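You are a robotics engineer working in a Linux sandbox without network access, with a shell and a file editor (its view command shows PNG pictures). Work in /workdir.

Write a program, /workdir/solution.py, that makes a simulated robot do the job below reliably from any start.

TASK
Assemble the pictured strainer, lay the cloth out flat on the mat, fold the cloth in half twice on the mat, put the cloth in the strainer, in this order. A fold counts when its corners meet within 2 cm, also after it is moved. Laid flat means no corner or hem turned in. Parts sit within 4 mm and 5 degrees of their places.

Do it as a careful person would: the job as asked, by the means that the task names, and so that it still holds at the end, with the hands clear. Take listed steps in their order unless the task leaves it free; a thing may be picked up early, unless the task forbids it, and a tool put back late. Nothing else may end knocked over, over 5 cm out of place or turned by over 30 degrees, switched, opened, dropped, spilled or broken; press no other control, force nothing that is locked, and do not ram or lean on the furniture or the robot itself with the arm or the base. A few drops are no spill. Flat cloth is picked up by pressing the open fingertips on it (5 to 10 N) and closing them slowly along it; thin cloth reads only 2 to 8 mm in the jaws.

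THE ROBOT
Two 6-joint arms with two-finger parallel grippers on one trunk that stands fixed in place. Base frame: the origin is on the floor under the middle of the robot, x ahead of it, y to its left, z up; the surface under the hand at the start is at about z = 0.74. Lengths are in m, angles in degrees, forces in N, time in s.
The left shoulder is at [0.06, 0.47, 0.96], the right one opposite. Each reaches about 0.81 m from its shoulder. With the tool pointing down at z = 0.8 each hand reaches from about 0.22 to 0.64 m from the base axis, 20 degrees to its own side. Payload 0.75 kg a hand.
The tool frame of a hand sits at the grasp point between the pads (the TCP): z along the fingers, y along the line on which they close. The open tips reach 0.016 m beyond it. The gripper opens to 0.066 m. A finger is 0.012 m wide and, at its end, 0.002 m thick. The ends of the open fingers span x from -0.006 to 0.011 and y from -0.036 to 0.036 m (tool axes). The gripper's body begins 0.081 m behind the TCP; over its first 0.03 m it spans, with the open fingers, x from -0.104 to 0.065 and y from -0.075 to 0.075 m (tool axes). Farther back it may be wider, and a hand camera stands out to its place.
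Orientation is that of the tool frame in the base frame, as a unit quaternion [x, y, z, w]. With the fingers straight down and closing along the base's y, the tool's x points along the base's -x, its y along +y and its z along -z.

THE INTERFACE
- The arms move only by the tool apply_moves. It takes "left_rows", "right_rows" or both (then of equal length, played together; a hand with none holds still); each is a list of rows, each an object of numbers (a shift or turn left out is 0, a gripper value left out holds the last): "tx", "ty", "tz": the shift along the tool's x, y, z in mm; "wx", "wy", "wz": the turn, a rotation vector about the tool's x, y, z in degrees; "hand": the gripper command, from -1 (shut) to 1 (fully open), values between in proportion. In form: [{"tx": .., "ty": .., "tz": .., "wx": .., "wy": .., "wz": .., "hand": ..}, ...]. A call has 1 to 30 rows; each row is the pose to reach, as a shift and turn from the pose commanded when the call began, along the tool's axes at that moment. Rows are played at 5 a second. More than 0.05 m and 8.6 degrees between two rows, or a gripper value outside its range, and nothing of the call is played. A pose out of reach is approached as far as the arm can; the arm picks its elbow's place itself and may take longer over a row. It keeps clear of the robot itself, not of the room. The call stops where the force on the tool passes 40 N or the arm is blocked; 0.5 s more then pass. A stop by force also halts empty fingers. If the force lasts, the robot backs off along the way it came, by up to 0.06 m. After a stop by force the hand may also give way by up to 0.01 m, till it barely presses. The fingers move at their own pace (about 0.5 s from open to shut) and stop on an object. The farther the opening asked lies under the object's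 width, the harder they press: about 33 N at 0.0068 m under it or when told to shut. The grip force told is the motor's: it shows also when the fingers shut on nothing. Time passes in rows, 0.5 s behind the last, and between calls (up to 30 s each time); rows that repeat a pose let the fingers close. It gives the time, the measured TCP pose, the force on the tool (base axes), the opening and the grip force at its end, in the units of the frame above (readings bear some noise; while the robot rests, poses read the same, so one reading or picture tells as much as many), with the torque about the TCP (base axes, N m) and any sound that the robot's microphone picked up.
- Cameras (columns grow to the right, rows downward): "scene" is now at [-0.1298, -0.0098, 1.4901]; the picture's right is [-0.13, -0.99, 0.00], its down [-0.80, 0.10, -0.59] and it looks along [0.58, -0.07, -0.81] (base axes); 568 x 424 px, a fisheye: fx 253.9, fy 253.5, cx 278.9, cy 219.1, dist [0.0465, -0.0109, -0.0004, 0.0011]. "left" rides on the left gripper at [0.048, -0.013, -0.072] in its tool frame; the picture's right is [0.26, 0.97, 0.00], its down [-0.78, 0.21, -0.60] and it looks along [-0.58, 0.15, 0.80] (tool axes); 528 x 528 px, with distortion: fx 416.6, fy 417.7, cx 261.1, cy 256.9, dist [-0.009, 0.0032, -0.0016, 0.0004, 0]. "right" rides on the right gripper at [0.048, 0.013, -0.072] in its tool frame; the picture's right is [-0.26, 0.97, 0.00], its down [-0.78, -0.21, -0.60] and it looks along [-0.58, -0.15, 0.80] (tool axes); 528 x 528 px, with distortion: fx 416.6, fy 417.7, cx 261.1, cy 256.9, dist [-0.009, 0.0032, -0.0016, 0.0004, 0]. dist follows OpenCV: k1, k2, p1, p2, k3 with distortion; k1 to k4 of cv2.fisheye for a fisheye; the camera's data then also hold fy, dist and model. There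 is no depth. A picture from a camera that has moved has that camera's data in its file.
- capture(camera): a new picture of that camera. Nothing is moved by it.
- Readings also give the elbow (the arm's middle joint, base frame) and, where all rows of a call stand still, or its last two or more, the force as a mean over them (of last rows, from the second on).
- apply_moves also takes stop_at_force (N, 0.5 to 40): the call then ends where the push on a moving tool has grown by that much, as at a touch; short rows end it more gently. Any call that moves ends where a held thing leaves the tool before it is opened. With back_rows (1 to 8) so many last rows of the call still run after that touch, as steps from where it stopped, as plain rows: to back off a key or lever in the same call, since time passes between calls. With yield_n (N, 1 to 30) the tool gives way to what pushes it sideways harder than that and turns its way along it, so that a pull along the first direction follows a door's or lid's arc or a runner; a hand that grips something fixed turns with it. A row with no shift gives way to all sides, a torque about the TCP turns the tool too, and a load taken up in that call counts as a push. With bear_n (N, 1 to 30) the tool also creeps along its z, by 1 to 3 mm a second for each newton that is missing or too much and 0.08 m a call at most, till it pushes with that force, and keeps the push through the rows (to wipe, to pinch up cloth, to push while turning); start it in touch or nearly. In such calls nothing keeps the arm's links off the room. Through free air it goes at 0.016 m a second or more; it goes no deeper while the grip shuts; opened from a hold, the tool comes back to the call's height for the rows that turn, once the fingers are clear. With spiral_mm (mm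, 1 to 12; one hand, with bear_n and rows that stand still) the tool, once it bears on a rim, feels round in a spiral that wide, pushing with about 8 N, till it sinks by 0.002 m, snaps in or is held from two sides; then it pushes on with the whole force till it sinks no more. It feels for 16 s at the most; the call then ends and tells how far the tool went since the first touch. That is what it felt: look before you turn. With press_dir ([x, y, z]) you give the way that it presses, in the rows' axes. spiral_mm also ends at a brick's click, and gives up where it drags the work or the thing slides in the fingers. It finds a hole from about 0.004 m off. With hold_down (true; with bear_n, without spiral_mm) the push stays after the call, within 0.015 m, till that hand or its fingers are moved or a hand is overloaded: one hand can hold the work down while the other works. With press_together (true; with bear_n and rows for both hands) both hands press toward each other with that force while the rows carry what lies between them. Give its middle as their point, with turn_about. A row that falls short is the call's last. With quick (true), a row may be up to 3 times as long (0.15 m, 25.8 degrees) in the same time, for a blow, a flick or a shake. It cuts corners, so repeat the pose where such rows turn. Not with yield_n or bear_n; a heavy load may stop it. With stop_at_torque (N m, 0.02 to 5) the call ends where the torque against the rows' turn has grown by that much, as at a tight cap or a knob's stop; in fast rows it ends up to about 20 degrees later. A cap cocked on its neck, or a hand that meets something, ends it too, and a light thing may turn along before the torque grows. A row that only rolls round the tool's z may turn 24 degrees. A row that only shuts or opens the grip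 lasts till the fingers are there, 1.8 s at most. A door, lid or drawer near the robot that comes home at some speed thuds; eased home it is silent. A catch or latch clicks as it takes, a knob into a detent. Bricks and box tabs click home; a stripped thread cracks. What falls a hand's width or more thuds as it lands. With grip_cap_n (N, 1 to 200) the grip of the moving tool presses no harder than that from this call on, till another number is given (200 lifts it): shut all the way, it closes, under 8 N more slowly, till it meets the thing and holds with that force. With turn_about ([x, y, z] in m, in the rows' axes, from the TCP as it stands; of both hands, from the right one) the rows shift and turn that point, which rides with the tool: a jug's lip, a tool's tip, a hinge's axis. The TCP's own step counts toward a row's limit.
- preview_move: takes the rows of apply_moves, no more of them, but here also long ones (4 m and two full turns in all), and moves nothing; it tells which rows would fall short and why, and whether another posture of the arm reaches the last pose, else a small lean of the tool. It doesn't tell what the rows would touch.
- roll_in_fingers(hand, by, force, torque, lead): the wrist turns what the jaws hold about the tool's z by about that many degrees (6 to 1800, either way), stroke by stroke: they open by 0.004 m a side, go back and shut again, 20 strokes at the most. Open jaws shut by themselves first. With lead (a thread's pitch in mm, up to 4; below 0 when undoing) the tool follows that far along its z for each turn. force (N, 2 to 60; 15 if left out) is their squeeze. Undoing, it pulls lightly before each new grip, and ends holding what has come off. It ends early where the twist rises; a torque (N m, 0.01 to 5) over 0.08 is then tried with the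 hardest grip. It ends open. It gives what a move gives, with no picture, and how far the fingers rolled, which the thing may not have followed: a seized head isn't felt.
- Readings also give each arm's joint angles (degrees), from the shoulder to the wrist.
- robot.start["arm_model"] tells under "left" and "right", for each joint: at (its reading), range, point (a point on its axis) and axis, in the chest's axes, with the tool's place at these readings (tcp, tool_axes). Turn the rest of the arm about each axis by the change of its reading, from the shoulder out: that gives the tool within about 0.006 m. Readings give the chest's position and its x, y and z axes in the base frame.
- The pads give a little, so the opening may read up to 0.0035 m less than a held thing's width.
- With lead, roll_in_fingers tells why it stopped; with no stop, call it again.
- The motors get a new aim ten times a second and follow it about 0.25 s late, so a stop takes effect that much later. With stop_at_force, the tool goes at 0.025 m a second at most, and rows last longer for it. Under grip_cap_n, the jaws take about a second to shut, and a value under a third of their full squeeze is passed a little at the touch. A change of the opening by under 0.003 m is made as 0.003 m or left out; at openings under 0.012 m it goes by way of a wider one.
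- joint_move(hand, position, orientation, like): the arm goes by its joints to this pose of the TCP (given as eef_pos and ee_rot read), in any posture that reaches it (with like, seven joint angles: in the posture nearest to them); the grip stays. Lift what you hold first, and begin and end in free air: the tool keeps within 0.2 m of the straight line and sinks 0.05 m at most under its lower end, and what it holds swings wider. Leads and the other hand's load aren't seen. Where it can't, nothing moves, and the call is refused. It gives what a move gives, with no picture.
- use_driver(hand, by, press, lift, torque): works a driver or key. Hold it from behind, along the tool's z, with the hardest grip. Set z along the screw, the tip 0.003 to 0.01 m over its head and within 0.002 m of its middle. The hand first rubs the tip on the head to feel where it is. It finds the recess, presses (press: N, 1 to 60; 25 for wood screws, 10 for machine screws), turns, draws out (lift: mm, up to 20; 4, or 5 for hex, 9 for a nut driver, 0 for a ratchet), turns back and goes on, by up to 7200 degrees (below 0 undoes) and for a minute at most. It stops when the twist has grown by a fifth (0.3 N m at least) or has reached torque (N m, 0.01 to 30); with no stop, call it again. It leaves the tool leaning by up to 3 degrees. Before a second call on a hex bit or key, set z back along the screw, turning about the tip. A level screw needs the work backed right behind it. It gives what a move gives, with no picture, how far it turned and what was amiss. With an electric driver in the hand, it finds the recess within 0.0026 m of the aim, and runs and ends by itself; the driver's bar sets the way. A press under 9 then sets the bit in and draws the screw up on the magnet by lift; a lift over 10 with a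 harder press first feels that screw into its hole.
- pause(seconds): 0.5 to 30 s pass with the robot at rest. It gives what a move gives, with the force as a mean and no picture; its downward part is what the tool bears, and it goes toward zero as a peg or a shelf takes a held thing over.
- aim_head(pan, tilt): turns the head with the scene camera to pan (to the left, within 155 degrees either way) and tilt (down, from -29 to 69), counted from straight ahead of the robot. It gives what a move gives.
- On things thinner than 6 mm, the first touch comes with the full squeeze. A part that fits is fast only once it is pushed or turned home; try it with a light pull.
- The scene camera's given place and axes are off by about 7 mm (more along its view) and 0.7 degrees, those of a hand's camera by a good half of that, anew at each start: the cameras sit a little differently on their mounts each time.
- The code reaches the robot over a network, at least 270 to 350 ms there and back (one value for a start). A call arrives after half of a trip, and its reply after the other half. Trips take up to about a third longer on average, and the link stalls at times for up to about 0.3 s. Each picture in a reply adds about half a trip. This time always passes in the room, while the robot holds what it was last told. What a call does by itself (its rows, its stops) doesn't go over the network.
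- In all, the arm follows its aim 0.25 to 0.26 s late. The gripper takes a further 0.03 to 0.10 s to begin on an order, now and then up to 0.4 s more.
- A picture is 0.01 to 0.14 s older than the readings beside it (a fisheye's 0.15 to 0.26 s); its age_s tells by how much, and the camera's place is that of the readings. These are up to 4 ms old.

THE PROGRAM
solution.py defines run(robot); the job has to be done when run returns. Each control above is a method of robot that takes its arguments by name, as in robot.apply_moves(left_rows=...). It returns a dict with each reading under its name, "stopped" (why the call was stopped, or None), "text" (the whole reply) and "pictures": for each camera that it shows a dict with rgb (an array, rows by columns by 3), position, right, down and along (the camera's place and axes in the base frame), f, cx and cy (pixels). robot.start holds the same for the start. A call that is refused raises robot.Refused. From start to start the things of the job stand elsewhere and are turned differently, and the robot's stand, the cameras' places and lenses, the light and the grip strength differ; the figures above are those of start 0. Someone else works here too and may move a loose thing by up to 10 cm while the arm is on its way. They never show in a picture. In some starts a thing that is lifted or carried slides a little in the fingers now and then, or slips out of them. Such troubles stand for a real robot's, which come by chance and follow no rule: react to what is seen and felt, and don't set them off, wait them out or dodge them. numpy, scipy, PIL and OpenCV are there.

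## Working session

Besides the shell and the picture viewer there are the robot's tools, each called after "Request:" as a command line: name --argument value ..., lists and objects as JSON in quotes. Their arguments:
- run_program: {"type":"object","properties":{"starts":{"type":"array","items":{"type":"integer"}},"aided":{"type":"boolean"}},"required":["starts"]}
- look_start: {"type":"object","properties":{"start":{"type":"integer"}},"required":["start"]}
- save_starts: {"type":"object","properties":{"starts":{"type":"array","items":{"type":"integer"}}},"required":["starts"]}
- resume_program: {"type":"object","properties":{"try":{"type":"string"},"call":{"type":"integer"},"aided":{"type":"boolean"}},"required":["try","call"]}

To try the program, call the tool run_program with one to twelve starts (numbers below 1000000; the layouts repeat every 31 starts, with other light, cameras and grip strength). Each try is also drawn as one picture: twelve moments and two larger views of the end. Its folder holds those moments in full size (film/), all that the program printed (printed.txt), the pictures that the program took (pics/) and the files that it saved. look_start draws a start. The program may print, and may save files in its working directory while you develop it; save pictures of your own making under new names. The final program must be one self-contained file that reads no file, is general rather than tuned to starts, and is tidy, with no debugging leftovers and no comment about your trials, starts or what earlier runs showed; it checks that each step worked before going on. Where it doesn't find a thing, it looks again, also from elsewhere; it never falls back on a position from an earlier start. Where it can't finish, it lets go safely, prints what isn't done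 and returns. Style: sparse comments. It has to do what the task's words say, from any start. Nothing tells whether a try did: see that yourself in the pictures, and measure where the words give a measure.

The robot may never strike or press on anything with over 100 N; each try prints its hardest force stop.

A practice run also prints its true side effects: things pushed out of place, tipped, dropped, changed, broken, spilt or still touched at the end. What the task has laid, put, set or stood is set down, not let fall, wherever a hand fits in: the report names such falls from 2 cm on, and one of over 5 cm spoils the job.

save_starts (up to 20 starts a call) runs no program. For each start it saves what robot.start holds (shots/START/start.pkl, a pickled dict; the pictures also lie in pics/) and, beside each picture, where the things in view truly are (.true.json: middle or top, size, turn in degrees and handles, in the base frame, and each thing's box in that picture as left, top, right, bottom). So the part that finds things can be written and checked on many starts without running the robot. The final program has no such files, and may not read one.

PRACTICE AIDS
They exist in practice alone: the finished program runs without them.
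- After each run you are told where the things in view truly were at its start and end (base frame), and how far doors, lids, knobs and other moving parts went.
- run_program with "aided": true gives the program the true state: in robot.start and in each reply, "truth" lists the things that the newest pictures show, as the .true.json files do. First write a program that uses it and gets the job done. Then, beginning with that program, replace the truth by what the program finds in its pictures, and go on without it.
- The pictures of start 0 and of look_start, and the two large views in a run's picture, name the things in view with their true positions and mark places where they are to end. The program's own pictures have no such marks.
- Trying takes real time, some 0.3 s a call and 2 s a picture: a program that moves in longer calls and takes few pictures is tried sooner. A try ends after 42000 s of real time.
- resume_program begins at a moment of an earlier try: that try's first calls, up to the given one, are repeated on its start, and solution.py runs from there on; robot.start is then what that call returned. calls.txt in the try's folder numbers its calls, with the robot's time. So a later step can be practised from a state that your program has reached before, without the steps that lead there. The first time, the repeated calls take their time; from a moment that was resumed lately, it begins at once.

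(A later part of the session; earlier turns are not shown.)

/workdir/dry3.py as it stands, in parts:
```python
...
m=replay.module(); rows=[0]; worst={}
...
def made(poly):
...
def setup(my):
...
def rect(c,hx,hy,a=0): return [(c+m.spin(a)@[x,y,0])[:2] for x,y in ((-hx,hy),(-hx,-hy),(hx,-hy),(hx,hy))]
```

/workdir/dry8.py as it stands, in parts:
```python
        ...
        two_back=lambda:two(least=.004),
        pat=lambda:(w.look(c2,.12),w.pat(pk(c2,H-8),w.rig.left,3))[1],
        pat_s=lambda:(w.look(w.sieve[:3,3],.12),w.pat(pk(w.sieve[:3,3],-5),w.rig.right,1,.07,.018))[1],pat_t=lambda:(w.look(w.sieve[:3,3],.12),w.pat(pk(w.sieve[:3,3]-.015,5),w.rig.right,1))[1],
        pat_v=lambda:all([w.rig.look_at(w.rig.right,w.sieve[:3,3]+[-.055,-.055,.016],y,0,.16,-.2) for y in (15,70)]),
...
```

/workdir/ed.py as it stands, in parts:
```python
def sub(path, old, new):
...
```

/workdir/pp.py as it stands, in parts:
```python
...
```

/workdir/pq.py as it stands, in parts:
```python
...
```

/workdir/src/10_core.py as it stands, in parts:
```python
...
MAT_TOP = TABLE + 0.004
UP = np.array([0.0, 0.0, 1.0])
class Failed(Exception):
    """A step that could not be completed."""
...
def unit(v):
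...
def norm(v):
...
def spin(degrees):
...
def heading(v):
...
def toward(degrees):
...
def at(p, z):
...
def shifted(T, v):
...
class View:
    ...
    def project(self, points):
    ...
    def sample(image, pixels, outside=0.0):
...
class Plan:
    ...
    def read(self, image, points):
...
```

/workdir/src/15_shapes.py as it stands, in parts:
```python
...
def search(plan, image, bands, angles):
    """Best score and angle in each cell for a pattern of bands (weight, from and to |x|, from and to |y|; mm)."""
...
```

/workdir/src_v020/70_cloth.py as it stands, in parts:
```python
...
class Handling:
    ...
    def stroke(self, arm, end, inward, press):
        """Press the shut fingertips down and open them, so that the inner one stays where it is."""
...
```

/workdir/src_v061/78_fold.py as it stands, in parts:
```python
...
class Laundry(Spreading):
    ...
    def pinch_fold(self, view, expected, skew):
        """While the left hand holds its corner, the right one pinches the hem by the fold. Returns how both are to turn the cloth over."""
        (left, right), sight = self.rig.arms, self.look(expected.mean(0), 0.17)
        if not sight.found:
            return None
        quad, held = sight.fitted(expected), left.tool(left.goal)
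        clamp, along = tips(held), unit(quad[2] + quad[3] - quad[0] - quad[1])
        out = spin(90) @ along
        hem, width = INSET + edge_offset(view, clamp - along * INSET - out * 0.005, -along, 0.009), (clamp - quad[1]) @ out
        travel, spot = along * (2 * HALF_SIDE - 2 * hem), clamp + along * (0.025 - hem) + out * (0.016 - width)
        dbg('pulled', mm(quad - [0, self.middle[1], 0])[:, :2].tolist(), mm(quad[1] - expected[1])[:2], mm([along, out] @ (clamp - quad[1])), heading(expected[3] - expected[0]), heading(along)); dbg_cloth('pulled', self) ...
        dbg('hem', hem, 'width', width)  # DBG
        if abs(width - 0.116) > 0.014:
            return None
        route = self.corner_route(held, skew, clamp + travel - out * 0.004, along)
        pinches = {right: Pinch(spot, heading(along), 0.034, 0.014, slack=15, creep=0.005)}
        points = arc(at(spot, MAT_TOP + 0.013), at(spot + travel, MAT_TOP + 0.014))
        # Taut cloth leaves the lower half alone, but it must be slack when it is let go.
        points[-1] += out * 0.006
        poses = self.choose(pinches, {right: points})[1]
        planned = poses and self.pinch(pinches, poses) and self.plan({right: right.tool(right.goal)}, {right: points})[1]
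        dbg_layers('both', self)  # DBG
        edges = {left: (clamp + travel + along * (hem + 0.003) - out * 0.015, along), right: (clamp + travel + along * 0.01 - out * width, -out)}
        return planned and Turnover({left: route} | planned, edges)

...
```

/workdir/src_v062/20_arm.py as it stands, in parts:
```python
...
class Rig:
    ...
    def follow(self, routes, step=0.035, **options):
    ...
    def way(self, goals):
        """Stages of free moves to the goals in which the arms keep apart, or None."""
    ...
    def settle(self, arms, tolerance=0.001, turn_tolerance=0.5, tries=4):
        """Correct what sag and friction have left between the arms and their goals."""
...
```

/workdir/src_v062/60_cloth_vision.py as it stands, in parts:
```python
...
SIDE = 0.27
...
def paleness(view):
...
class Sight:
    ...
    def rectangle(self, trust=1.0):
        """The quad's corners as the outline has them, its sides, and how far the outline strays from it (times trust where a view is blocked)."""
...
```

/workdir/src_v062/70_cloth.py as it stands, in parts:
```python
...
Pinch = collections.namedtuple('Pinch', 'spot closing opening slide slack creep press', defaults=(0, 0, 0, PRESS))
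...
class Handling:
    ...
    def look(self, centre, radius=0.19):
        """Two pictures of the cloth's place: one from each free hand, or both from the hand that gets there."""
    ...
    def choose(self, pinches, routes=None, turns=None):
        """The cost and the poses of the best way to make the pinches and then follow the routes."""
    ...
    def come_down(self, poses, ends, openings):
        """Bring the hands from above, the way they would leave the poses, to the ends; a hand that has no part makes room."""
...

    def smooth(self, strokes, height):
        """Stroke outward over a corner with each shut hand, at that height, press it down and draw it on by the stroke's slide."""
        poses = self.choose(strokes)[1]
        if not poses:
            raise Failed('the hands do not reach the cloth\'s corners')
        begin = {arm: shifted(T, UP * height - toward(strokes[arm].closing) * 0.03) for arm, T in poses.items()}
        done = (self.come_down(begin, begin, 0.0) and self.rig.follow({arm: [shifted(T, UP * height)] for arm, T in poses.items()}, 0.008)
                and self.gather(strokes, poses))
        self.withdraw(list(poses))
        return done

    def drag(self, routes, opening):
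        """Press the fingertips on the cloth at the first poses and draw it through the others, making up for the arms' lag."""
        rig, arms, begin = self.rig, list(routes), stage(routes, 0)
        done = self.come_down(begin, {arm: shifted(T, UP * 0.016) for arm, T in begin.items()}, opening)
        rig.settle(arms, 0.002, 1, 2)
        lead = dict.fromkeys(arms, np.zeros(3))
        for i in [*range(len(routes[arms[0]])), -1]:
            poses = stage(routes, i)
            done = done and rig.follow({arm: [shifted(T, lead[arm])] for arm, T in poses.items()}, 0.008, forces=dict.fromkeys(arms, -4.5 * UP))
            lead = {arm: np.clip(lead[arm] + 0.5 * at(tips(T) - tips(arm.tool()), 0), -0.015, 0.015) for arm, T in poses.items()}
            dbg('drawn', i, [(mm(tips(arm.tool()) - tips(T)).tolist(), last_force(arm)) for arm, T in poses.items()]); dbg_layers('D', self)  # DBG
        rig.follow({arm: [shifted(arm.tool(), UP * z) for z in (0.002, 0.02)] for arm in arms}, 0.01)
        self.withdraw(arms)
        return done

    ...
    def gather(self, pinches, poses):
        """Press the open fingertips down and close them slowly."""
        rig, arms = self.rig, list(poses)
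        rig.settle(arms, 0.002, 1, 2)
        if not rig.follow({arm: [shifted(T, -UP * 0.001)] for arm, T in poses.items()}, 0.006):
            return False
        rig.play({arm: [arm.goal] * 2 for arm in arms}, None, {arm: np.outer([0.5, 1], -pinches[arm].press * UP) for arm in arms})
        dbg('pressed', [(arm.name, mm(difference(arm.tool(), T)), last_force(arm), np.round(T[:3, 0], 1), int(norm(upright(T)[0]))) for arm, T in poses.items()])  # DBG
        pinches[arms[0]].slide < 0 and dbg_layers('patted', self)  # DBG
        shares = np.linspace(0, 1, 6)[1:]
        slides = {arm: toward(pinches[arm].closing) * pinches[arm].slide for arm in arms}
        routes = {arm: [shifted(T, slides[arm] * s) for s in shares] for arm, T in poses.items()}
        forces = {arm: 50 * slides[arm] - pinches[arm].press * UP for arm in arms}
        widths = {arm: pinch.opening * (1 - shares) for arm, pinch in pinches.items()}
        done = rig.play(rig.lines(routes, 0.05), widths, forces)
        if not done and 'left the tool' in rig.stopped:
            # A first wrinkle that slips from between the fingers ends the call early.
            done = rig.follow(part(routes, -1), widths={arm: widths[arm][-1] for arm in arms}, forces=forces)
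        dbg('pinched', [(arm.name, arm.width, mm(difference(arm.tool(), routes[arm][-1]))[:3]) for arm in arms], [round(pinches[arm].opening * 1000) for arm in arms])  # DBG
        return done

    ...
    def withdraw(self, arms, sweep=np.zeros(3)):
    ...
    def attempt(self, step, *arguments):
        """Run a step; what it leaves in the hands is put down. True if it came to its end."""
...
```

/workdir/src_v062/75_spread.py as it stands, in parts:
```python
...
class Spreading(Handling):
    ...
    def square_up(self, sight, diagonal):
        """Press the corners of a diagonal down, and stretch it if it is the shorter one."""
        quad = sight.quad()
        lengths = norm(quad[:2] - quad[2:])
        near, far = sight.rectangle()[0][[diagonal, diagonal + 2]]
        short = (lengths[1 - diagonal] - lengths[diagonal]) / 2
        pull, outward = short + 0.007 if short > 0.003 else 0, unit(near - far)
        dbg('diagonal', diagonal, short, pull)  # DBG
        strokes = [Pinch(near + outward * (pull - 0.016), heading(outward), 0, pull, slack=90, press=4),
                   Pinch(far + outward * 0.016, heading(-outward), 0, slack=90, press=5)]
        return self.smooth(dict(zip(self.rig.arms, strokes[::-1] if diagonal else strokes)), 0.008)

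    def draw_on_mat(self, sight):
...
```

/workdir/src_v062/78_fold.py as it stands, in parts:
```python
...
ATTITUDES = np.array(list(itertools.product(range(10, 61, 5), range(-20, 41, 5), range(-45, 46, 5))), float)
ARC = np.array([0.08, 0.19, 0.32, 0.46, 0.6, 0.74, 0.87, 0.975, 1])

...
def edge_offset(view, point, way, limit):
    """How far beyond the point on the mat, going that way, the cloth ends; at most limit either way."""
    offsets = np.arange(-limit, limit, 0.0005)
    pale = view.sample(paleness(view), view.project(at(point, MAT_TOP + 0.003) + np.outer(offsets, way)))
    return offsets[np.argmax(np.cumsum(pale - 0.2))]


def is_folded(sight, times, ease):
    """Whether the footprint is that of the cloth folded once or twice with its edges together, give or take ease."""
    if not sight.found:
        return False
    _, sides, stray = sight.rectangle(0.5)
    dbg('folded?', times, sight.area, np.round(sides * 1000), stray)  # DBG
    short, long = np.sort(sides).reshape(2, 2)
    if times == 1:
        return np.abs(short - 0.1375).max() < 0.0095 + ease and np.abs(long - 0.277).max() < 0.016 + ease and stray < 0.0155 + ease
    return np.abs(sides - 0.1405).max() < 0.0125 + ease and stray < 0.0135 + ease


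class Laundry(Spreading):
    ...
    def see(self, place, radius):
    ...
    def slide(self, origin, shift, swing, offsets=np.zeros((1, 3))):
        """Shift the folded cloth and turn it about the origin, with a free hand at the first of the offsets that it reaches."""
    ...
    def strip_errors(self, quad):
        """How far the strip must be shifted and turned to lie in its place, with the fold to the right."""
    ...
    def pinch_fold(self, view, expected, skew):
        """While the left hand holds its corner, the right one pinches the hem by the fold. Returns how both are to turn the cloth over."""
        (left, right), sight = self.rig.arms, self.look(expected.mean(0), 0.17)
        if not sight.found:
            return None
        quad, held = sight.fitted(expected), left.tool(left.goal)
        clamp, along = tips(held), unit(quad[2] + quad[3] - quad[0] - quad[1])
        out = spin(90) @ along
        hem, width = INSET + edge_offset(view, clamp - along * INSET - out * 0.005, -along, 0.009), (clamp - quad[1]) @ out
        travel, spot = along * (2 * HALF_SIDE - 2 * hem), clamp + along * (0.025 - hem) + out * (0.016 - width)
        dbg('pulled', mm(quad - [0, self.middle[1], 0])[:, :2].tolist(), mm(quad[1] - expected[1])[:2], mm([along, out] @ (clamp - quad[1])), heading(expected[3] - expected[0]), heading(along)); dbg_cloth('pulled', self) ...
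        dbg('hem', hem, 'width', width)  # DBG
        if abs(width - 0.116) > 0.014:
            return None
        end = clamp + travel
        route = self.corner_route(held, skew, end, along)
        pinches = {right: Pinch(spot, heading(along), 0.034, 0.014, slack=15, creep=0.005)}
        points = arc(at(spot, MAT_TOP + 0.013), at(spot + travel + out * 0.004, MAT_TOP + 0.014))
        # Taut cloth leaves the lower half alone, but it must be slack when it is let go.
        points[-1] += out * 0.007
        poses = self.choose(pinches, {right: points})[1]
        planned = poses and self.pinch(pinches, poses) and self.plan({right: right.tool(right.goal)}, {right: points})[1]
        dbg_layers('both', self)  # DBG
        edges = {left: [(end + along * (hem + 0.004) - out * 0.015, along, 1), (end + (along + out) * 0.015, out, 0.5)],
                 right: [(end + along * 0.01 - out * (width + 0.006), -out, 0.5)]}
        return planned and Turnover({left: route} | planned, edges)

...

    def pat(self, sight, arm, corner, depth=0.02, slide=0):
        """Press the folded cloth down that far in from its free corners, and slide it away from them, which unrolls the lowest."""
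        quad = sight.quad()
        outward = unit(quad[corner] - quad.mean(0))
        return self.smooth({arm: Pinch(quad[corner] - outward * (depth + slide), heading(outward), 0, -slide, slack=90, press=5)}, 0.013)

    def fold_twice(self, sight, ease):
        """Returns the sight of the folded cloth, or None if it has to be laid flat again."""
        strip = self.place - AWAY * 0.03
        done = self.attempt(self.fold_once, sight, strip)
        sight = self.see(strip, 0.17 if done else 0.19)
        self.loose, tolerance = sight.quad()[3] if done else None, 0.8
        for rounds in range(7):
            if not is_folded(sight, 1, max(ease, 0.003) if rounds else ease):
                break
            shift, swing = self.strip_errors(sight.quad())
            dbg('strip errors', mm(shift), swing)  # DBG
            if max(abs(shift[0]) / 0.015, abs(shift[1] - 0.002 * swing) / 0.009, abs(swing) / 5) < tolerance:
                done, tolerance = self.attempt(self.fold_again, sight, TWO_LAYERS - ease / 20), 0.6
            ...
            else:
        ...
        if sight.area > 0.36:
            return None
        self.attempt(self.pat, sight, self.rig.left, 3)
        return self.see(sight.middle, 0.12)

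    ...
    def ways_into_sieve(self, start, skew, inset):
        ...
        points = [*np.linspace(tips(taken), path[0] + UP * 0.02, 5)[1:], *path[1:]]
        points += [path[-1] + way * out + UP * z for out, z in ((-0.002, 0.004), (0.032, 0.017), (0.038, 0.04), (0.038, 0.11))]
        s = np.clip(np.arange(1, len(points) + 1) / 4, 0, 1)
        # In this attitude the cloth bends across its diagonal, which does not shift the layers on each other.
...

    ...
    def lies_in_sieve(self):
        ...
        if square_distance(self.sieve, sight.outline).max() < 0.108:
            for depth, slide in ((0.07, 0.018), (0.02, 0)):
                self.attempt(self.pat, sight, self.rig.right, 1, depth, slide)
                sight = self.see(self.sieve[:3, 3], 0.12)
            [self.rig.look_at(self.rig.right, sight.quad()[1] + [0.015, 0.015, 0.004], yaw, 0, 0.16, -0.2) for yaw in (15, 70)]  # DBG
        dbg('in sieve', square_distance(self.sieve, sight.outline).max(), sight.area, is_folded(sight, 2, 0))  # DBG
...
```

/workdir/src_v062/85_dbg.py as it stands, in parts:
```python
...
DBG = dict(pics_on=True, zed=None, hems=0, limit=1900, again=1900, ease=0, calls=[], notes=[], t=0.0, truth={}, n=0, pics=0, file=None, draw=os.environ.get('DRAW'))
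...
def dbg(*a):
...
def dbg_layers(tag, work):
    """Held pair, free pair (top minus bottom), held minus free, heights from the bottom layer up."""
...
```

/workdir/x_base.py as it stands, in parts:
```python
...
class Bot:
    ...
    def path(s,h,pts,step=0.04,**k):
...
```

```bash
cd /workdir && sed -n 176,226p runs/062_start187/dbg.txt | cut -c1-260; python3 pq.py 3 0.8 062_start187:62,63,64,65,66,67
```

```text
[331 625s p60] Z D held [-3, -7, 14] free [1, 8, 2] h-f [-250, 100, 9] h [69, 165] z [1, 3, 18, 4] most 270 [0.0, 0.0]
[332 626s p60] drawn -1 [([-1.0, 1.2, 0.1], [-1.0, 1.9, 6.3]), ([1.0, 0.8, 1.2], [4.2, 4.6, 3.4])]
[332 626s p60] Z D held [-3, -7, 14] free [1, 8, 3] h-f [-250, 99, 9] h [69, 165] z [1, 4, 18, 4] most 270 [0.0, 0.0]
[334 630s p60] DONE run True [0.0, 0.0]
[338 634s p62] Z seen held [-2, -6, 14] free [1, 8, 4] h-f [-251, 100, 8] h [67, 165] z [1, 5, 18, 4] most 271 [65.9, 65.9]
[338 634s p62] folded? 1 0.5095 [137. 280. 126. 279.] 0.0072
[338 634s p62] strip errors [-1.7 -2.   0. ] -1.8331
[338 634s p62] STEP fold_again
[338 634s p62] scoop 55 30 30.2963 0.0224 [0.3798 0.2772 0.7566] [  5.  44. 103.  52.  74. -61.]
[343 645s p62] set [-0.2  1.8  0.1  0.2 -0.2 -0.3] 0.6
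[343 645s p62] slide right 112 [-0.0194 -0.1055  0.    ] [ 0.0134  0.0328 -0.    ] -10.1518 [-0.2 -0.7 -0.7]
[348 653s p62] drawn 0 [([-0.7, -2.9, -0.9], [-1.9, -5.1, 7.4])]
[348 653s p62] Z D held [-2, -6, 14] free [1, 8, 4] h-f [-250, 101, 8] h [68, 166] z [1, 5, 18, 4] most 271 [44.5, 65.9]
[349 655s p62] drawn 1 [([3.2, -3.3, -0.7], [-2.6, -5.3, 7.0])]
[349 655s p62] Z D held [-3, -5, 14] free [1, 8, 4] h-f [-240, 122, 8] h [81, 184] z [1, 5, 18, 4] most 271 [44.5, 65.9]
[350 656s p62] drawn 2 [([2.0, -1.0, -0.5], [1.3, -0.7, 7.0])]
[350 656s p62] Z D held [-6, -10, 27] free [2, 8, 4] h-f [-223, 138, 17] h [92, 195] z [1, 5, 33, 6] most 265 [44.5, 65.9]
[351 657s p62] drawn -1 [([1.9, -0.6, -0.6], [-0.6, -3.4, 8.4])]
[351 657s p62] Z D held [-6, -9, 27] free [2, 7, 4] h-f [-223, 139, 17] h [92, 196] z [1, 5, 33, 6] most 266 [44.5, 65.9]
[353 661s p62] Z pushed held [-6, -9, 27] free [2, 8, 4] h-f [-223, 138, 17] h [92, 196] z [1, 5, 33, 6] most 266 [44.4, 65.9]
[355 663s p63] Z clamped held [2, 5, 9] free [2, 7, 4] h-f [-219, 143, 21] h [96, 200] z [1, 5, 29, 20] most 264 [3.4, 65.9]
[355 663s p63] bite left [[14, 2, -17], [15, -2, -27]]
[357 665s p64] pulled [[373.8, 218.4], [300.7, 94.6], [509.3, -37.4], [606.8, 57.9]] [15.2 -1.7] [ 20.5 112.5] -32.4267 -33.518
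[357 665s p64] pulled open 0.5 top 0.772 [[376, 198, 20], [594, 53, 1], [596, 60, 5], [377, 202, 28]] sides [263   8 262   9]
[357 665s p64] hem 0.023 width 0.1125
[357 665s p64] turnover 180 37 2 50 [0.5716 0.1502 0.76  ]
[363 675s p64] pressed [('right', array([0.3, 0.7, 3.3, 0.2, 0.2, 0.1]), [1.1, 1.0, 5.5], array([-0.2, -0.7, -0.6]), 40)]
[364 677s p64] pinched [('right', 0.0, array([ 0.2, -0.5,  3.1]))] [34]
[368 682s p64] pressed [('right', array([ 1.3,  0.3,  3.3,  0.2,  0.1, -0. ]), [0.3, 0.4, 5.6], array([-0.2, -0.7, -0.6]), 40)]
[369 684s p64] pinched [('right', 0.0, array([-0.5, -0.5,  3.3]))] [46]
[373 690s p64] pressed [('right', array([-0.5, -0.5,  3. , -0.1, -0.2,  0.2]), [-0.9, -2.4, 6.6], array([-0.2, -0.7, -0.6]), 40)]
[374 692s p64] pinched [('right', 0.0045, array([ 0.9, -1.8,  3.4]))] [58]
[374 692s p64] Z both held [2, 5, 9] free [0, 7, 4] h-f [-202, 156, 21] h [98, 201] z [1, 5, 28, 19] most 259 [3.4, 4.5]
[378 700s p66] aim [-14. -15. -15.]
[378 700s p66] Z hover held [-6, 14, 4] free [0, 4, 1] h-f [0, 21, 40] h [303, 63] z [1, 2, 44, 40] most 52 [3.2, 4.3]
[380 704s p66] Z over held [-7, 13, 3] free [0, 1, 1] h-f [-1, 20, 30] h [294, 72] z [1, 2, 33, 30] most 42 [3.2, 4.3]
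[382 716s p66] Z laid held [-7, 13, 3] free [0, 2, 1] h-f [3, 21, 32] h [296, 73] z [1, 2, 35, 32] most 44 [3.2, 30.2]
[383 717s p66] Z opened held [-9, 11, -2] free [0, 2, 1] h-f [2, 21, 29] h [295, 74] z [1, 2, 30, 32] most 40 [15.5, 30.2]
[385 722s p66] Z released held [-9, 9, -10] free [0, 2, 1] h-f [10, 26, 8] h [303, 79] z [1, 2, 5, 15] most 32 [15.5, 30.4]
[386 724s p66] DONE run True [15.5, 30.4]
[391 733s p68] Z seen held [-9, 9, -9] free [0, 2, 1] h-f [11, 26, 7] h [303, 73] z [1, 2, 4, 13] most 32 [65.7, 65.9]
[391 733s p68] folded? 1 0.2573 [141. 103. 172. 144.] 0.0178
[391 733s p68] STEP pat
[397 748s p68] pressed [('left', array([ 1.1, -0.9,  1.8,  0.2, -0.4, -0.4]), [-2.2, 0.0, 6.1], array([-0.5,  0.7, -0.5]), 27)]
[398 750s p68] pinched [('left', 0.0, array([ 0.3, -0.2,  1.6]))] [0]
[399 752s p68] DONE run True [0.0, 65.9]
[403 757s p70] Z seen held [-3, 2, -2] free [0, 2, 1] h-f [14, 27, 0] h [306, 73] z [1, 2, 1, 3] most 31 [65.9, 65.9]
[403 757s p70] folded? 2 0.2598 [141. 104. 177. 146.] 0.0243
[403 757s p70] AGAIN 0
[403 757s p70] STATE open 0.24 top 0.775 [[587, 72, 3], [572, 46, 1], [572, 48, 2], [584, 74, 1]] sides [31  2 30  4]
[403 757s p70] area 0.2598
```

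View /workdir/v/a.png

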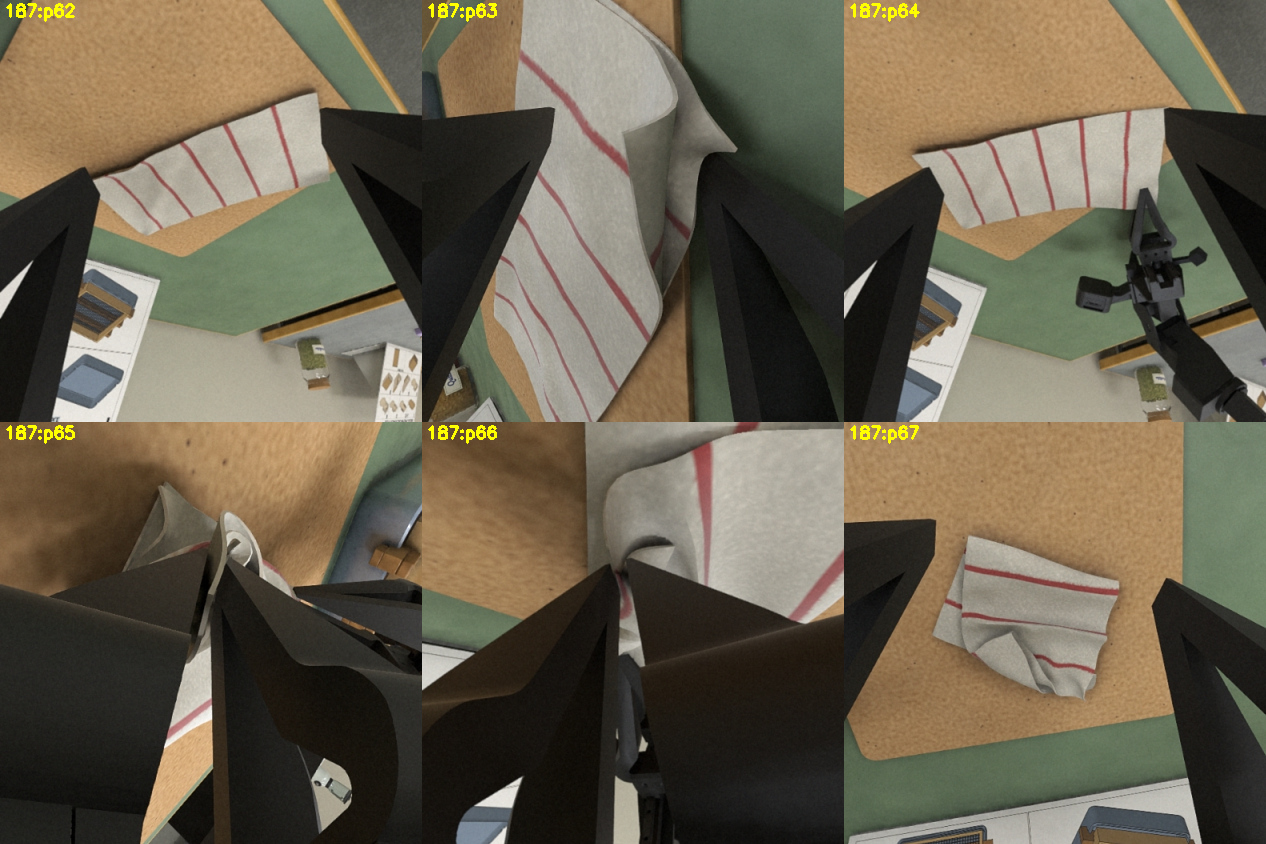

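```bash
cd /workdir && cat > an84.py <<'EOF'
"""the right hand's pinch in fold 2: lean and widths of each try"""
import sys,glob,re
for run in sys.argv[1:]:
  for d in sorted(glob.glob(f'runs/{run}_start*'),key=lambda s:int(s.split('start')[1])):
    try: L=open(d+'/dbg.txt').read().split('\n')
    except: continue
    for i,l in enumerate(L):
        if '] turnover' in l:
            out=[]
            for k in L[i+1:i+12]:
                if 'pressed' in k: lean=re.search(r', (\d+)\)\]',k)[1]
                if 'pinched' in k: out.append(re.search(r"', (\S+),",k)[1]+k[k.rindex('['):])
                if 'Z both' in k or 'DONE' in k: break
            aim=[k.split('aim')[1] for k in L[i:i+14] if '] aim' in k]
            print(d[5:].replace('_start',':'),int(d.split('start')[1])%31,L[i-1].split(']')[1],lean,*out,*aim)
EOF
python3 an84.py 059 060 061 062
```

```text
059:93 0  pulled open 0.51 top 0.771 [[588, 142, 3 4 0.0065[34]
059:94 1  pulled open 0.48 top 0.775 [[597, 55, 1 4
059:94 1  pulled open 0.5 top 0.77 [[602, 46, 1 44 0.002[34]
059:95 2  pulled open 0.51 top 0.772 [[358, 205, 22 24 0.0[34] 0.0084[46]
059:99 6  pulled open 0.51 top 0.77 [[325, 201, 21 7 0.0083[34]
059:100 7  pulled open 0.51 top 0.771 [[586, 127, 17 4 0.0065[34]
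059:101 8  pulled open 0.51 top 0.77 [[324, 196, 19 4 0.0072[34]
059:103 10  pulled open 0.51 top 0.769 [[327, 196, 21 4 0.0018[34]
059:105 12  pulled open 0.51 top 0.771 [[363, 196, 21 19 0.0088[34]
059:107 14  pulled open 0.51 top 0.772 [[351, 203, 28 19 0.0034[34]
059:108 15  pulled open 0.5 top 0.775 [[350, 196, 23 7 0.0057[34]
060:124 0  pulled open 0.51 top 0.774 [[596, 126, 7 4 0.0061[34]
060:126 2  pulled open 0.5 top 0.769 [[352, 201, 13 24 0.0[34] 0.0036[46]
060:127 3  pulled open 0.51 top 0.767 [[326, 199, 15 4 0.0041[34]
060:128 4  pulled open 0.51 top 0.765 [[344, 203, 17 19 0.0[34] 0.0072[46]
060:129 5  pulled open 0.51 top 0.77 [[322, 200, 24 4 0.0054[34]
060:130 6  pulled open 0.5 top 0.772 [[601, 124, 1 4 0.0029[34]
060:132 8  pulled open 0.51 top 0.77 [[323, 195, 26 4 0.002[34]
060:133 9  pulled open 0.51 top 0.77 [[344, 202, 18 7 0.0016[34]
060:136 12  pulled open 0.51 top 0.768 [[601, 75, 8 19 0.0034[34]
061:155 0  hem 0.029 width 0.1154 4 0.003[34]  [array([-1.5]), array([4.])]
061:156 1  hem 0.0275 width 0.1106 43 0.0066[34]  [array([1.5]), array([6.])]
061:157 2  hem 0.0245 width 0.1135 24 0.0022[34]  [array([-1.]), array([14.])]
061:159 4  hem 0.032 width 0.1129 19 0.0042[34]  [array([-3.]), array([11.5])]
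061:160 5  hem 0.0325 width 0.1168 4 0.0025[34]  [array([-4.5]), array([3.])]
061:164 9  hem 0.028 width 0.1195 4 0.0061[34]  [array([-2.]), array([2.])]
061:166 11  hem 0.0315 width 0.1134 19 0.0088[34]  [array([-5.]), array([7.])]
062:161 6  hem 0.032 width 0.1119 7 0.0034[34]  [1.  3.  1.5]
062:162 7  hem 0.0235 width 0.1142 4 0.0015[34]  [-10.5   1.5  -1.5]
062:162 7  hem 0.0315 width 0.1176 4 0.0049[34]  [-7.  -1.5  0.5]
062:165 10  hem 0.0245 width 0.1178 4 0.0[34] 0.0039[46]  [-6.5 -7.5 -1.5]
062:165 10  hem 0.03 width 0.1148 4 0.0042[34]  [-7.5 -6.5  0. ]
062:167 12  hem 0.031 width 0.1145 19 0.0074[34]  [-1.5 -5.5  6. ]
062:168 13  hem 0.0245 width 0.1111 24 0.0055[34]  [-2.   4.5 -1. ]
062:168 13  hem 0.0305 width 0.1058 24 0.002[34]  [2.  5.  1.5]
062:170 15  hem 0.03 width 0.1221 4 0.0023[34]  [  2.  -15.    2.5]
062:170 15  hem 0.032 width 0.1176 7 0.0047[34]  [-4.  -2.5  1.5]
062:187 1  hem 0.023 width 0.1125 40 0.0[34] 0.0[46] 0.0045[58]  [-14. -15. -15.]
```

```bash
cd /workdir && python3 - <<'EOF'
from ed import sub
sub('78_fold.py','''    """How far beyond the point on the mat, going that way, the cloth ends; at most limit either way."""
    offsets = np.arange(-limit, limit, 0.0005)
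    pale = view.sample(paleness(view), view.project(at(point, MAT_TOP + 0.003) + np.outer(offsets, way)))
    return offsets[np.argmax(np.cumsum(pale - 0.2))]
''','''    """How far beyond the point on the mat, going that way, the cloth ends; at most limit either way. What the fingers hide does not count."""
    offsets = np.arange(-limit, limit, 0.0005)
    pixels = view.project(at(point, MAT_TOP + 0.003) + np.outer(offsets, way))
    evidence = view.sample((paleness(view) - 0.2) * ~view.dark, pixels)
    return offsets[np.argmax(np.cumsum(evidence) - 100 * np.abs(offsets))]
''')
sub('78_fold.py','''        end = clamp + travel
''','''        end = clamp + travel - out * 0.004
''')
sub('78_fold.py','at(spot + travel + out * 0.004, MAT_TOP + 0.014)','at(spot + travel, MAT_TOP + 0.014)')
sub('78_fold.py','''(end + along * (hem + 0.004) - out * 0.015, along, 1), (end + (along + out) * 0.015, out, 0.5)],
                 right: [(end + along * 0.01 - out * (width + 0.006), -out, 0.5)]}''','''(end + along * (hem + 0.003) - out * 0.011, along, 1), (end + along * 0.015 + out * 0.023, out, 0.5)],
                 right: [(end + along * 0.01 - out * (width - 0.002), -out, 0.5)]}''')
sub('78_fold.py','''    def pat(self, sight, arm, corner, depth=0.02, slide=0):
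        """Press the folded cloth down that far in from its free corners, and slide it away from them, which unrolls the lowest."""
        quad = sight.quad()
        outward = unit(quad[corner] - quad.mean(0))
        return self.smooth({arm: Pinch(quad[corner] - outward * (depth + slide), heading(outward), 0, -slide, slack=90, press=5)}, 0.013)
''','''    def pat(self, sight, arm, corner, height):
        quad = sight.quad()
        outward = unit(quad[corner] - quad.mean(0))
        return self.smooth({arm: Pinch(quad[corner] - outward * 0.018, heading(outward), 0, slack=90, press=5)}, height)
''')
sub('78_fold.py','''        self.attempt(self.pat, sight, self.rig.left, 3)
''','''        self.attempt(self.pat, sight, self.rig.right, 2, 0.013)
        self.attempt(self.pat, sight, self.rig.left, 3, 0.013)
''')
sub('78_fold.py','''        points += [path[-1] + way * out + UP * z for out, z in ((-0.002, 0.004), (0.032, 0.017), (0.038, 0.04), (0.038, 0.11))]
''','''        points += list(path[-1] + LEAVING @ spin(slant).T)
''')
sub('78_fold.py','''ARC = np.array(''','''# In the sieve the opened fingers leave by way of the corners, so that none is left drooping.
LEAVING = np.array([(0.001, 0.001, 0.002), (-0.037, -0.007, -0.002), (-0.042, -0.024, 0.018), (-0.042, -0.024, 0.11)])
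ARC = np.array(''')
sub('78_fold.py','''            for depth, slide in ((0.07, 0.018), (0.02, 0)):
                self.attempt(self.pat, sight, self.rig.right, 1, depth, slide)
                sight = self.see(self.sieve[:3, 3], 0.12)
''','''            self.attempt(self.pat, sight, self.rig.right, 1, 0.013)
            sight = self.see(self.sieve[:3, 3], 0.12)
''')
sub('78_fold.py','np.abs(sides - 0.1405).max() < 0.0125 + ease and stray < 0.0135 + ease','np.abs(sides - 0.1405).max() < 0.015 + ease and stray < 0.019 + ease')
sub('70_cloth.py','''        begin = {arm: shifted(T, UP * height - toward(strokes[arm].closing) * 0.03) for arm, T in poses.items()}
        done = (self.come_down(begin, begin, 0.0) and self.rig.follow({arm: [shifted(T, UP * height)] for arm, T in poses.items()}, 0.008)
                and self.gather(strokes, poses))
''','''        ends = {arm: shifted(T, UP * height) for arm, T in poses.items()}
        begin = {arm: shifted(T, -toward(strokes[arm].closing) * 0.036) for arm, T in ends.items()}
        done = self.come_down(begin, {arm: shifted(T, UP * 0.008) for arm, T in begin.items()}, 0.0)
        self.rig.settle(list(poses), 0.002, 1, 2)
        done = done and self.rig.follow({arm: [begin[arm], T] for arm, T in ends.items()}, 0.007) and self.gather(strokes, poses)
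''')
sub('70_cloth.py','''        pinches[arms[0]].slide < 0 and dbg_layers('patted', self)  # DBG
''','')
sub('75_spread.py','''        near, far = sight.rectangle()[0][[diagonal, diagonal + 2]]
''','''        near, far, beside = sight.rectangle()[0][diagonal], quad[diagonal + 2], quad[1 - diagonal]
''')
sub('75_spread.py','''        strokes = [Pinch(near + outward * (pull - 0.016), heading(outward), 0, pull, slack=90, press=4),
                   Pinch(far + outward * 0.016, heading(-outward), 0, slack=90, press=5)]
        return self.smooth(dict(zip(self.rig.arms, strokes[::-1] if diagonal else strokes)), 0.008)
''','''        hem = beside + unit(far - beside) * min(norm(far - beside) - 0.004, SIDE) + unit(quad[3 - diagonal] - far) * 0.011
        strokes = [Pinch(near + outward * (pull - 0.016), heading(outward), 0, pull, slack=90, press=4),
                   Pinch(hem, heading(unit(far - beside) - outward), 0, slack=90, press=5)]
        return self.smooth(dict(zip(self.rig.arms, strokes[::-1] if diagonal else strokes)), 0.005)
''')
sub('/workdir/dry8.py','''pat=lambda:(w.look(c2,.12),w.pat(pk(c2,H-8),w.rig.left,3))[1],
        pat_s=lambda:(w.look(w.sieve[:3,3],.12),w.pat(pk(w.sieve[:3,3],-5),w.rig.right,1,.07,.018))[1],pat_t=lambda:(w.look(w.sieve[:3,3],.12),w.pat(pk(w.sieve[:3,3]-.015,5),w.rig.right,1))[1],''','''pat=lambda:(w.look(c2,.12),w.pat(pk(c2,H-8),w.rig.right,2,.013) and w.pat(pk(c2,H-8),w.rig.left,3,.013))[1],
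        pat_t=lambda:(w.look(w.sieve[:3,3],.12),w.pat(pk(w.sieve[:3,3]-.015,5),w.rig.right,1,.013))[1],''')
EOF
grep -v "^\s*$" src/78_fold.py | grep -n "self.pat"; sh dd.sh sq0 sq1 two pat stow
```

```text
299:        self.attempt(self.pat, sight, self.rig.right, 2, 0.013)
300:        self.attempt(self.pat, sight, self.rig.left, 3, 0.013)
378:            self.attempt(self.pat, sight, self.rig.right, 1, 0.013)
-0.05 sq0 True rows 59 cpu 3.5 {'jump': 0.156, 'gap': 0.018}
-0.05 sq1 True rows 58 cpu 3.2 {'jump': 0.134, 'gap': 0.02}
-0.05 two True rows 184 cpu 1.7 {'jump': 0.16, 'gap': 0.01}
-0.05 two_l True rows 169 cpu 1.7 {'jump': 0.179, 'gap': 0.011}
-0.05 two_r True rows 172 cpu 1.5 {'jump': 0.187, 'gap': 0.011}
-0.05 two_f True rows 167 cpu 1.5 {'jump': 0.225, 'gap': 0.015}
-0.05 two_n True rows 168 cpu 1.6 {'jump': 0.203, 'gap': 0.013}
-0.05 two_back False rows 104 cpu 0.8 {'jump': 0.131, 'gap': 0.01}
-0.05 pat True rows 138 cpu 1.4 {'jump': 0.223, 'gap': 0.012}
-0.05 pat_t True rows 65 cpu 2.4 {'jump': 0.135, 'gap': 0.325}
-0.05 pat_v True rows 16 cpu 0.1 {'jump': 0.126, 'gap': 0.808}
-0.05 stow True rows 222 cpu 1.1 {'jump': 0.227, 'gap': 0.009}
-0.05 stow_l True rows 226 cpu 1.1 {'jump': 0.23, 'gap': 0.013}
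-0.05 stow_r True rows 227 cpu 1.1 {'jump': 0.202, 'gap': 0.016}
-0.05 stow_f True rows 228 cpu 1.2 {'jump': 0.23, 'gap': 0.015}
-0.05 stow_n True rows 226 cpu 1.2 {'jump': 0.203, 'gap': 0.016}
0.0 sq0 True rows 64 cpu 3.3 {'jump': 0.149, 'gap': 0.03}
0.0 sq1 True rows 61 cpu 3.3 {'jump': 0.173, 'gap': 0.01}
0.0 two True rows 157 cpu 1.3 {'jump': 0.22, 'gap': 0.019}
0.0 two_l True rows 165 cpu 1.3 {'jump': 0.207, 'gap': 0.017}
0.0 two_r True rows 170 cpu 1.2 {'jump': 0.238, 'gap': 0.014}
0.0 two_f True rows 167 cpu 1.3 {'jump': 0.217, 'gap': 0.021}
0.0 two_n True rows 171 cpu 1.3 {'jump': 0.223, 'gap': 0.012}
0.0 two_back False rows 89 cpu 0.6 {'jump': 0.22, 'gap': 0.025}
0.0 pat True rows 128 cpu 1.3 {'jump': 0.162, 'gap': 0.019}
0.0 pat_t True rows 66 cpu 2.4 {'jump': 0.128, 'gap': 0.29}
0.0 pat_v True rows 16 cpu 0.1 {'jump': 0.127, 'gap': 0.758}
0.0 stow True rows 215 cpu 0.9 {'jump': 0.233, 'gap': 0.023}
0.0 stow_l True rows 220 cpu 0.8 {'jump': 0.236, 'gap': 0.023}
0.0 stow_r True rows 221 cpu 0.9 {'jump': 0.212, 'gap': 0.023}
0.0 stow_f True rows 222 cpu 0.9 {'jump': 0.233, 'gap': 0.023}
0.0 stow_n True rows 220 cpu 0.9 {'jump': 0.22, 'gap': 0.021}
0.05 sq0 True rows 59 cpu 3.1 {'jump': 0.17, 'gap': 0.02}
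0.05 sq1 True rows 59 cpu 3.6 {'jump': 0.163, 'gap': 0.017}
0.05 two True rows 156 cpu 1.1 {'jump': 0.206, 'gap': 0.045}
0.05 two_l True rows 166 cpu 1.2 {'jump': 0.2, 'gap': 0.01}
0.05 two_r True rows 169 cpu 1.2 {'jump': 0.199, 'gap': 0.013}
0.05 two_f True rows 201 cpu 1.3 {'jump': 0.225, 'gap': 0.045}
0.05 two_n True rows 174 cpu 1.1 {'jump': 0.189, 'gap': 0.008}
0.05 two_back False rows 86 cpu 0.5 {'jump': 0.204, 'gap': 0.012}
0.05 pat FAILED the hands do not get down to the cloth rows 41 cpu 0.5 {'jump': 0.156, 'gap': 0.09}
0.05 pat_t True rows 64 cpu 2.4 {'jump': 0.118, 'gap': 0.187}
0.05 pat_v True rows 16 cpu 0.1 {'jump': 0.126, 'gap': 0.708}
0.05 stow True rows 217 cpu 0.8 {'jump': 0.221, 'gap': 0.023}
0.05 stow_l True rows 219 cpu 0.8 {'jump': 0.222, 'gap': 0.023}
0.05 stow_r True rows 223 cpu 0.8 {'jump': 0.22, 'gap': 0.023}
0.05 stow_f True rows 220 cpu 0.8 {'jump': 0.221, 'gap': 0.023}
0.05 stow_n True rows 220 cpu 0.8 {'jump': 0.222, 'gap': 0.023}
0.1 sq0 True rows 61 cpu 2.7 {'jump': 0.146, 'gap': 0.019}
0.1 sq1 True rows 57 cpu 3.6 {'jump': 0.14, 'gap': 0.015}
0.1 two True rows 158 cpu 1.2 {'jump': 0.225, 'gap': 0.04}
0.1 two_l - rows 92 cpu 1.2 {'jump': 0.23, 'gap': 0.01}
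0.1 two_r True rows 161 cpu 1.2 {'jump': 0.221, 'gap': 0.04}
0.1 two_f True rows 168 cpu 1.5 {'jump': 0.226, 'gap': 0.01}
0.1 two_n True rows 173 cpu 1.1 {'jump': 0.191, 'gap': 0.007}
0.1 two_back False rows 85 cpu 0.7 {'jump': 0.225, 'gap': 0.02}
0.1 pat FAILED the hands do not get down to the cloth rows 19 cpu 0.4 {'jump': 0.182, 'gap': 0.014}
0.1 pat_t True rows 65 cpu 2.4 {'jump': 0.264, 'gap': 0.007}
0.1 pat_v True rows 16 cpu 0.1 {'jump': 0.126, 'gap': 0.658}
0.1 stow True rows 216 cpu 0.9 {'jump': 0.186, 'gap': 0.023}
0.1 stow_l True rows 220 cpu 1.0 {'jump': 0.186, 'gap': 0.023}
0.1 stow_r True rows 220 cpu 0.9 {'jump': 0.187, 'gap': 0.023}
0.1 stow_f True rows 221 cpu 1.0 {'jump': 0.186, 'gap': 0.023}
0.1 stow_n True rows 221 cpu 1.0 {'jump': 0.189, 'gap': 0.023}
```

```bash
cd /workdir && python3 - <<'EOF'
from ed import sub
s=open('src/70_cloth.py').read()
a=s.index('    def smooth('); b=s.index('    def drag(')
s=s[:a]+'''    def smooth(self, strokes, height, length=0.036):
        """Stroke outward over a corner with each shut hand, at that height, press it down and draw it on by the stroke's slide."""
        rig, begin = self.rig, self.choose({arm: stroke._replace(slide=stroke.slide + length) for arm, stroke in strokes.items()})[1]
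        if not begin:
            raise Failed('the hands do not reach the cloth\\'s corners')
        poses = {arm: shifted(T, toward(strokes[arm].closing) * length) for arm, T in begin.items()}
        done = self.come_down(begin, {arm: shifted(T, UP * (height + 0.008)) for arm, T in begin.items()}, 0.0)
        rig.settle(list(poses), 0.002, 1, 2)
        done = done and rig.follow({arm: [shifted(T, UP * height) for T in (begin[arm], poses[arm])] for arm in poses}, 0.007) and self.gather(strokes, poses)
        self.withdraw(list(poses))
        return done

'''+s[b:]
open('src/70_cloth.py','w').write(s)
EOF
sh dd.sh sq0 sq1 pat; grep -h "leans" /tmp/dbg2.txt dbg.txt /tmp/dbg*.txt 2>/dev/null | tail -3
```

```text
-0.05 sq0 True rows 57 cpu 3.6 {'jump': 0.17, 'gap': 0.015}
-0.05 sq1 True rows 58 cpu 3.2 {'jump': 0.128, 'gap': 0.02}
-0.05 pat True rows 127 cpu 1.5 {'jump': 0.207, 'gap': 0.012}
-0.05 pat_t True rows 65 cpu 2.5 {'jump': 0.135, 'gap': 0.325}
-0.05 pat_v True rows 16 cpu 0.1 {'jump': 0.126, 'gap': 0.808}
0.0 sq0 True rows 63 cpu 3.4 {'jump': 0.176, 'gap': 0.03}
0.0 sq1 True rows 61 cpu 3.5 {'jump': 0.173, 'gap': 0.01}
0.0 pat True rows 129 cpu 1.5 {'jump': 0.15, 'gap': 0.019}
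0.0 pat_t True rows 66 cpu 2.3 {'jump': 0.128, 'gap': 0.278}
0.0 pat_v True rows 16 cpu 0.1 {'jump': 0.127, 'gap': 0.758}
0.05 sq0 True rows 59 cpu 3.1 {'jump': 0.164, 'gap': 0.02}
0.05 sq1 True rows 59 cpu 3.6 {'jump': 0.167, 'gap': 0.017}
0.05 pat True rows 131 cpu 1.5 {'jump': 0.156, 'gap': 0.113}
0.05 pat_t True rows 64 cpu 2.4 {'jump': 0.117, 'gap': 0.253}
0.05 pat_v True rows 16 cpu 0.1 {'jump': 0.126, 'gap': 0.708}
0.1 sq0 FAILED the hands do not reach the cloth's corners rows 14 cpu 2.6 {'jump': 0.1, 'gap': 0.019}
0.1 sq1 True rows 43 cpu 3.7 {'jump': 0.135, 'gap': 0.014}
0.1 pat FAILED the hands do not reach the cloth's corners rows 10 cpu 0.3 {'jump': 0.149, 'gap': 0.092}
0.1 pat_t True rows 67 cpu 2.3 {'jump': 0.123, 'gap': 0.091}
0.1 pat_v True rows 16 cpu 0.1 {'jump': 0.126, 'gap': 0.658}
```

```bash
cd /workdir && cat > /tmp/t.py <<'EOF'
import sys; sys.path.insert(0,'/workdir')
from dry3 import *
w=setup(0.1); p=w.place
old=w.grips
def grips(arm,pinch,flip):
    r=old(arm,pinch,flip); print(arm.name,pinch,flip,len(r),sorted(round(x[0],1) for x in r)[:3]); return r
w.grips=grips
for d in (0.02,0.01,0):
    q=np.array(rect(p,.135,.135,2)); q[2:,1]+=d
    try: print(w.square_up(made(q),0))
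    except m.Failed as e: print(e)
strip=p-m.AWAY*.03
s0=made(rect(strip,.069,.137,1)); shift,swing=w.strip_errors(s0.quad()); c=strip+shift; H=w.strip_heading
c2=c+m.toward(H)*.06+m.toward(H+90)*.006
for arm in w.rig.arms:
    try: print(w.pat(made(rect(c2,.069,.069,H-8)),arm,2,.013))
    except m.Failed as e: print(e)
EOF
python3 /tmp/t.py; cat dry3.py | head -40
```

```text
left Pinch(spot=array([0.3039, 0.2133, 0.745 ]), closing=np.float64(139.42271254762832), opening=0, slide=np.float64(0.05706742991579798), slack=90, creep=0, press=4) 90 204 [np.float64(0.7), np.float64(0.9), np.float64(0.9)]
left Pinch(spot=array([0.3039, 0.2133, 0.745 ]), closing=np.float64(139.42271254762832), opening=0, slide=np.float64(0.05706742991579798), slack=90, creep=0, press=4) -90 238 [np.float64(0.8), np.float64(1.0), np.float64(1.0)]
right Pinch(spot=array([ 0.5837, -0.0195,  0.745 ]), closing=np.float64(-17.12040959937268), opening=0, slide=0.036, slack=90, creep=0, press=5) 90 0 []
right Pinch(spot=array([ 0.5837, -0.0195,  0.745 ]), closing=np.float64(-17.12040959937268), opening=0, slide=0.036, slack=90, creep=0, press=5) -90 0 []
the hands do not reach the cloth's corners
left Pinch(spot=array([0.3093, 0.2091, 0.745 ]), closing=np.float64(138.22241705564608), opening=0, slide=np.float64(0.0500068012961007), slack=90, creep=0, press=4) 90 206 [np.float64(0.7), np.float64(0.9), np.float64(0.9)]
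left Pinch(spot=array([0.3093, 0.2091, 0.745 ]), closing=np.float64(138.22241705564608), opening=0, slide=np.float64(0.0500068012961007), slack=90, creep=0, press=4) -90 242 [np.float64(0.8), np.float64(1.0), np.float64(1.0)]
right Pinch(spot=array([ 0.5837, -0.0293,  0.745 ]), closing=np.float64(-18.775074875194168), opening=0, slide=0.036, slack=90, creep=0, press=5) 90 0 []
right Pinch(spot=array([ 0.5837, -0.0293,  0.745 ]), closing=np.float64(-18.775074875194168), opening=0, slide=0.036, slack=90, creep=0, press=5) -90 0 []
the hands do not reach the cloth's corners
left Pinch(spot=array([0.3195, 0.1989, 0.745 ]), closing=np.float64(137.1768702850123), opening=0, slide=0.036, slack=90, creep=0, press=4) 90 217 [np.float64(0.7), np.float64(0.9), np.float64(0.9)]
left Pinch(spot=array([0.3195, 0.1989, 0.745 ]), closing=np.float64(137.1768702850123), opening=0, slide=0.036, slack=90, creep=0, press=4) -90 243 [np.float64(0.8), np.float64(1.0), np.float64(1.0)]
right Pinch(spot=array([ 0.5837, -0.0391,  0.745 ]), closing=np.float64(-20.3482048613853), opening=0, slide=0.036, slack=90, creep=0, press=5) 90 0 []
right Pinch(spot=array([ 0.5837, -0.0391,  0.745 ]), closing=np.float64(-20.3482048613853), opening=0, slide=0.036, slack=90, creep=0, press=5) -90 0 []
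the hands do not reach the cloth's corners
left Pinch(spot=array([0.5292, 0.0618, 0.745 ]), closing=np.float64(-75.79953139747765), opening=0, slide=0.036, slack=90, creep=0, press=5) 90 85 [np.float64(1.3), np.float64(1.5), np.float64(1.7)]
left Pinch(spot=array([0.5292, 0.0618, 0.745 ]), closing=np.float64(-75.79953139747765), opening=0, slide=0.036, slack=90, creep=0, press=5) -90 84 [np.float64(1.8), np.float64(2.0), np.float64(2.2)]
True
right Pinch(spot=array([0.5292, 0.0618, 0.745 ]), closing=np.float64(-75.79953139747765), opening=0, slide=0.036, slack=90, creep=0, press=5) 90 0 []
right Pinch(spot=array([0.5292, 0.0618, 0.745 ]), closing=np.float64(-75.79953139747765), opening=0, slide=0.036, slack=90, creep=0, press=5) -90 0 []
the hands do not reach the cloth's corners
"""dry3.py [steps]: plans every cloth step kinematically on made-up outlines, for each place of the mat"""
import sys,os,pickle,time,numpy as np,cv2,replay,traceback
os.environ.setdefault('DBGLOG','/tmp/dbg.txt')
m=replay.module(); rows=[0]; worst={}
def play(rig,paths,widths=None,forces=None,**o):
    for i in range(len(next(iter(paths.values())))):
        for arm,p in paths.items():
            worst['jump']=max(worst.get('jump',0),np.abs(p[i]-arm.goal).max()); arm.goal=arm.q=arm.aim=p[i]; arm.width=0.0035
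        g=m.arm_gap({a:a.q for a in rig.arms}); worst['gap']=min(worst.get('gap',1),g)
        if g<0.003: worst[traceback.extract_stack()[-3].name+str(traceback.extract_stack()[-3].lineno)]=g
    rows[0]+=len(p); return True
def sync(rig,arm,q): arm.goal=arm.q=arm.aim=q; arm.lost=False
def stretch(w,width):
    w.through(w.line(m.at([0.45,w.place[1]+.015],1.01),TAUT[0])); return TAUT[0]
TAUT=[0.33]; m.Laundry.stretch=stretch; m.DBG['draw']=None
m.Rig.play=play; m.Rig.sync=sync; m.Rig.rest=lambda *a:None; m.Rig.settle=lambda *a:True; m.Rig.look=lambda rig,arm=None: True; m.last_force=lambda a:0
Real=m.Sight
def made(poly):
    s=Real.__new__(Real); poly=np.array(poly,float); s.plan=plan=m.Plan(m.at(poly.mean(0),m.MAT_TOP+0.001),0.3,0.3,0.001)
    mask=np.zeros(plan.shape,np.uint8); cv2.fillPoly(mask,[np.int32(np.round(plan.cell(poly)[:,::-1]))],1); s.mask=mask>0
    s.outline=plan.place(cv2.findContours(mask,0,1)[0][0][:,0,::-1]); s.points=plan.points[s.mask]; s.maps=[]
    s.area=s.mask.sum()*1e-6/m.SIDE**2; s.found=s.whole=True; s.middle=s.points.mean(0); s.shading=lambda p:0.02; s.unlike_corner=lambda *a:0.5; s.seen=s.seen_by_all=np.ones(plan.shape,np.uint8); return s
def setup(my):
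    st=pickle.load(open('state/6.pkl','rb'))[1]; rig=m.Rig.__new__(m.Rig); rig.stopped=None; rig.holding=[]; rig.robot=type('R',(),dict(Refused=KeyError))
    rig.left,rig.right=rig.arms=m.Arm.__new__(m.Arm),m.Arm.__new__(m.Arm)
    for arm,name in zip(rig.arms,('left','right')):
        arm.lens=(np.array([417.,417.]),np.array([261.,257.])); arm.__dict__.update(st['arms'][name])
    d=np.array([0,my-st['mat'][1,3],0]); return m.Laundry(rig,m.shifted(st['mat'],d),m.shifted(st['sieve'],d))
def rect(c,hx,hy,a=0): return [(c+m.spin(a)@[x,y,0])[:2] for x,y in ((-hx,hy),(-hx,-hy),(hx,-hy),(hx,hy))]
```

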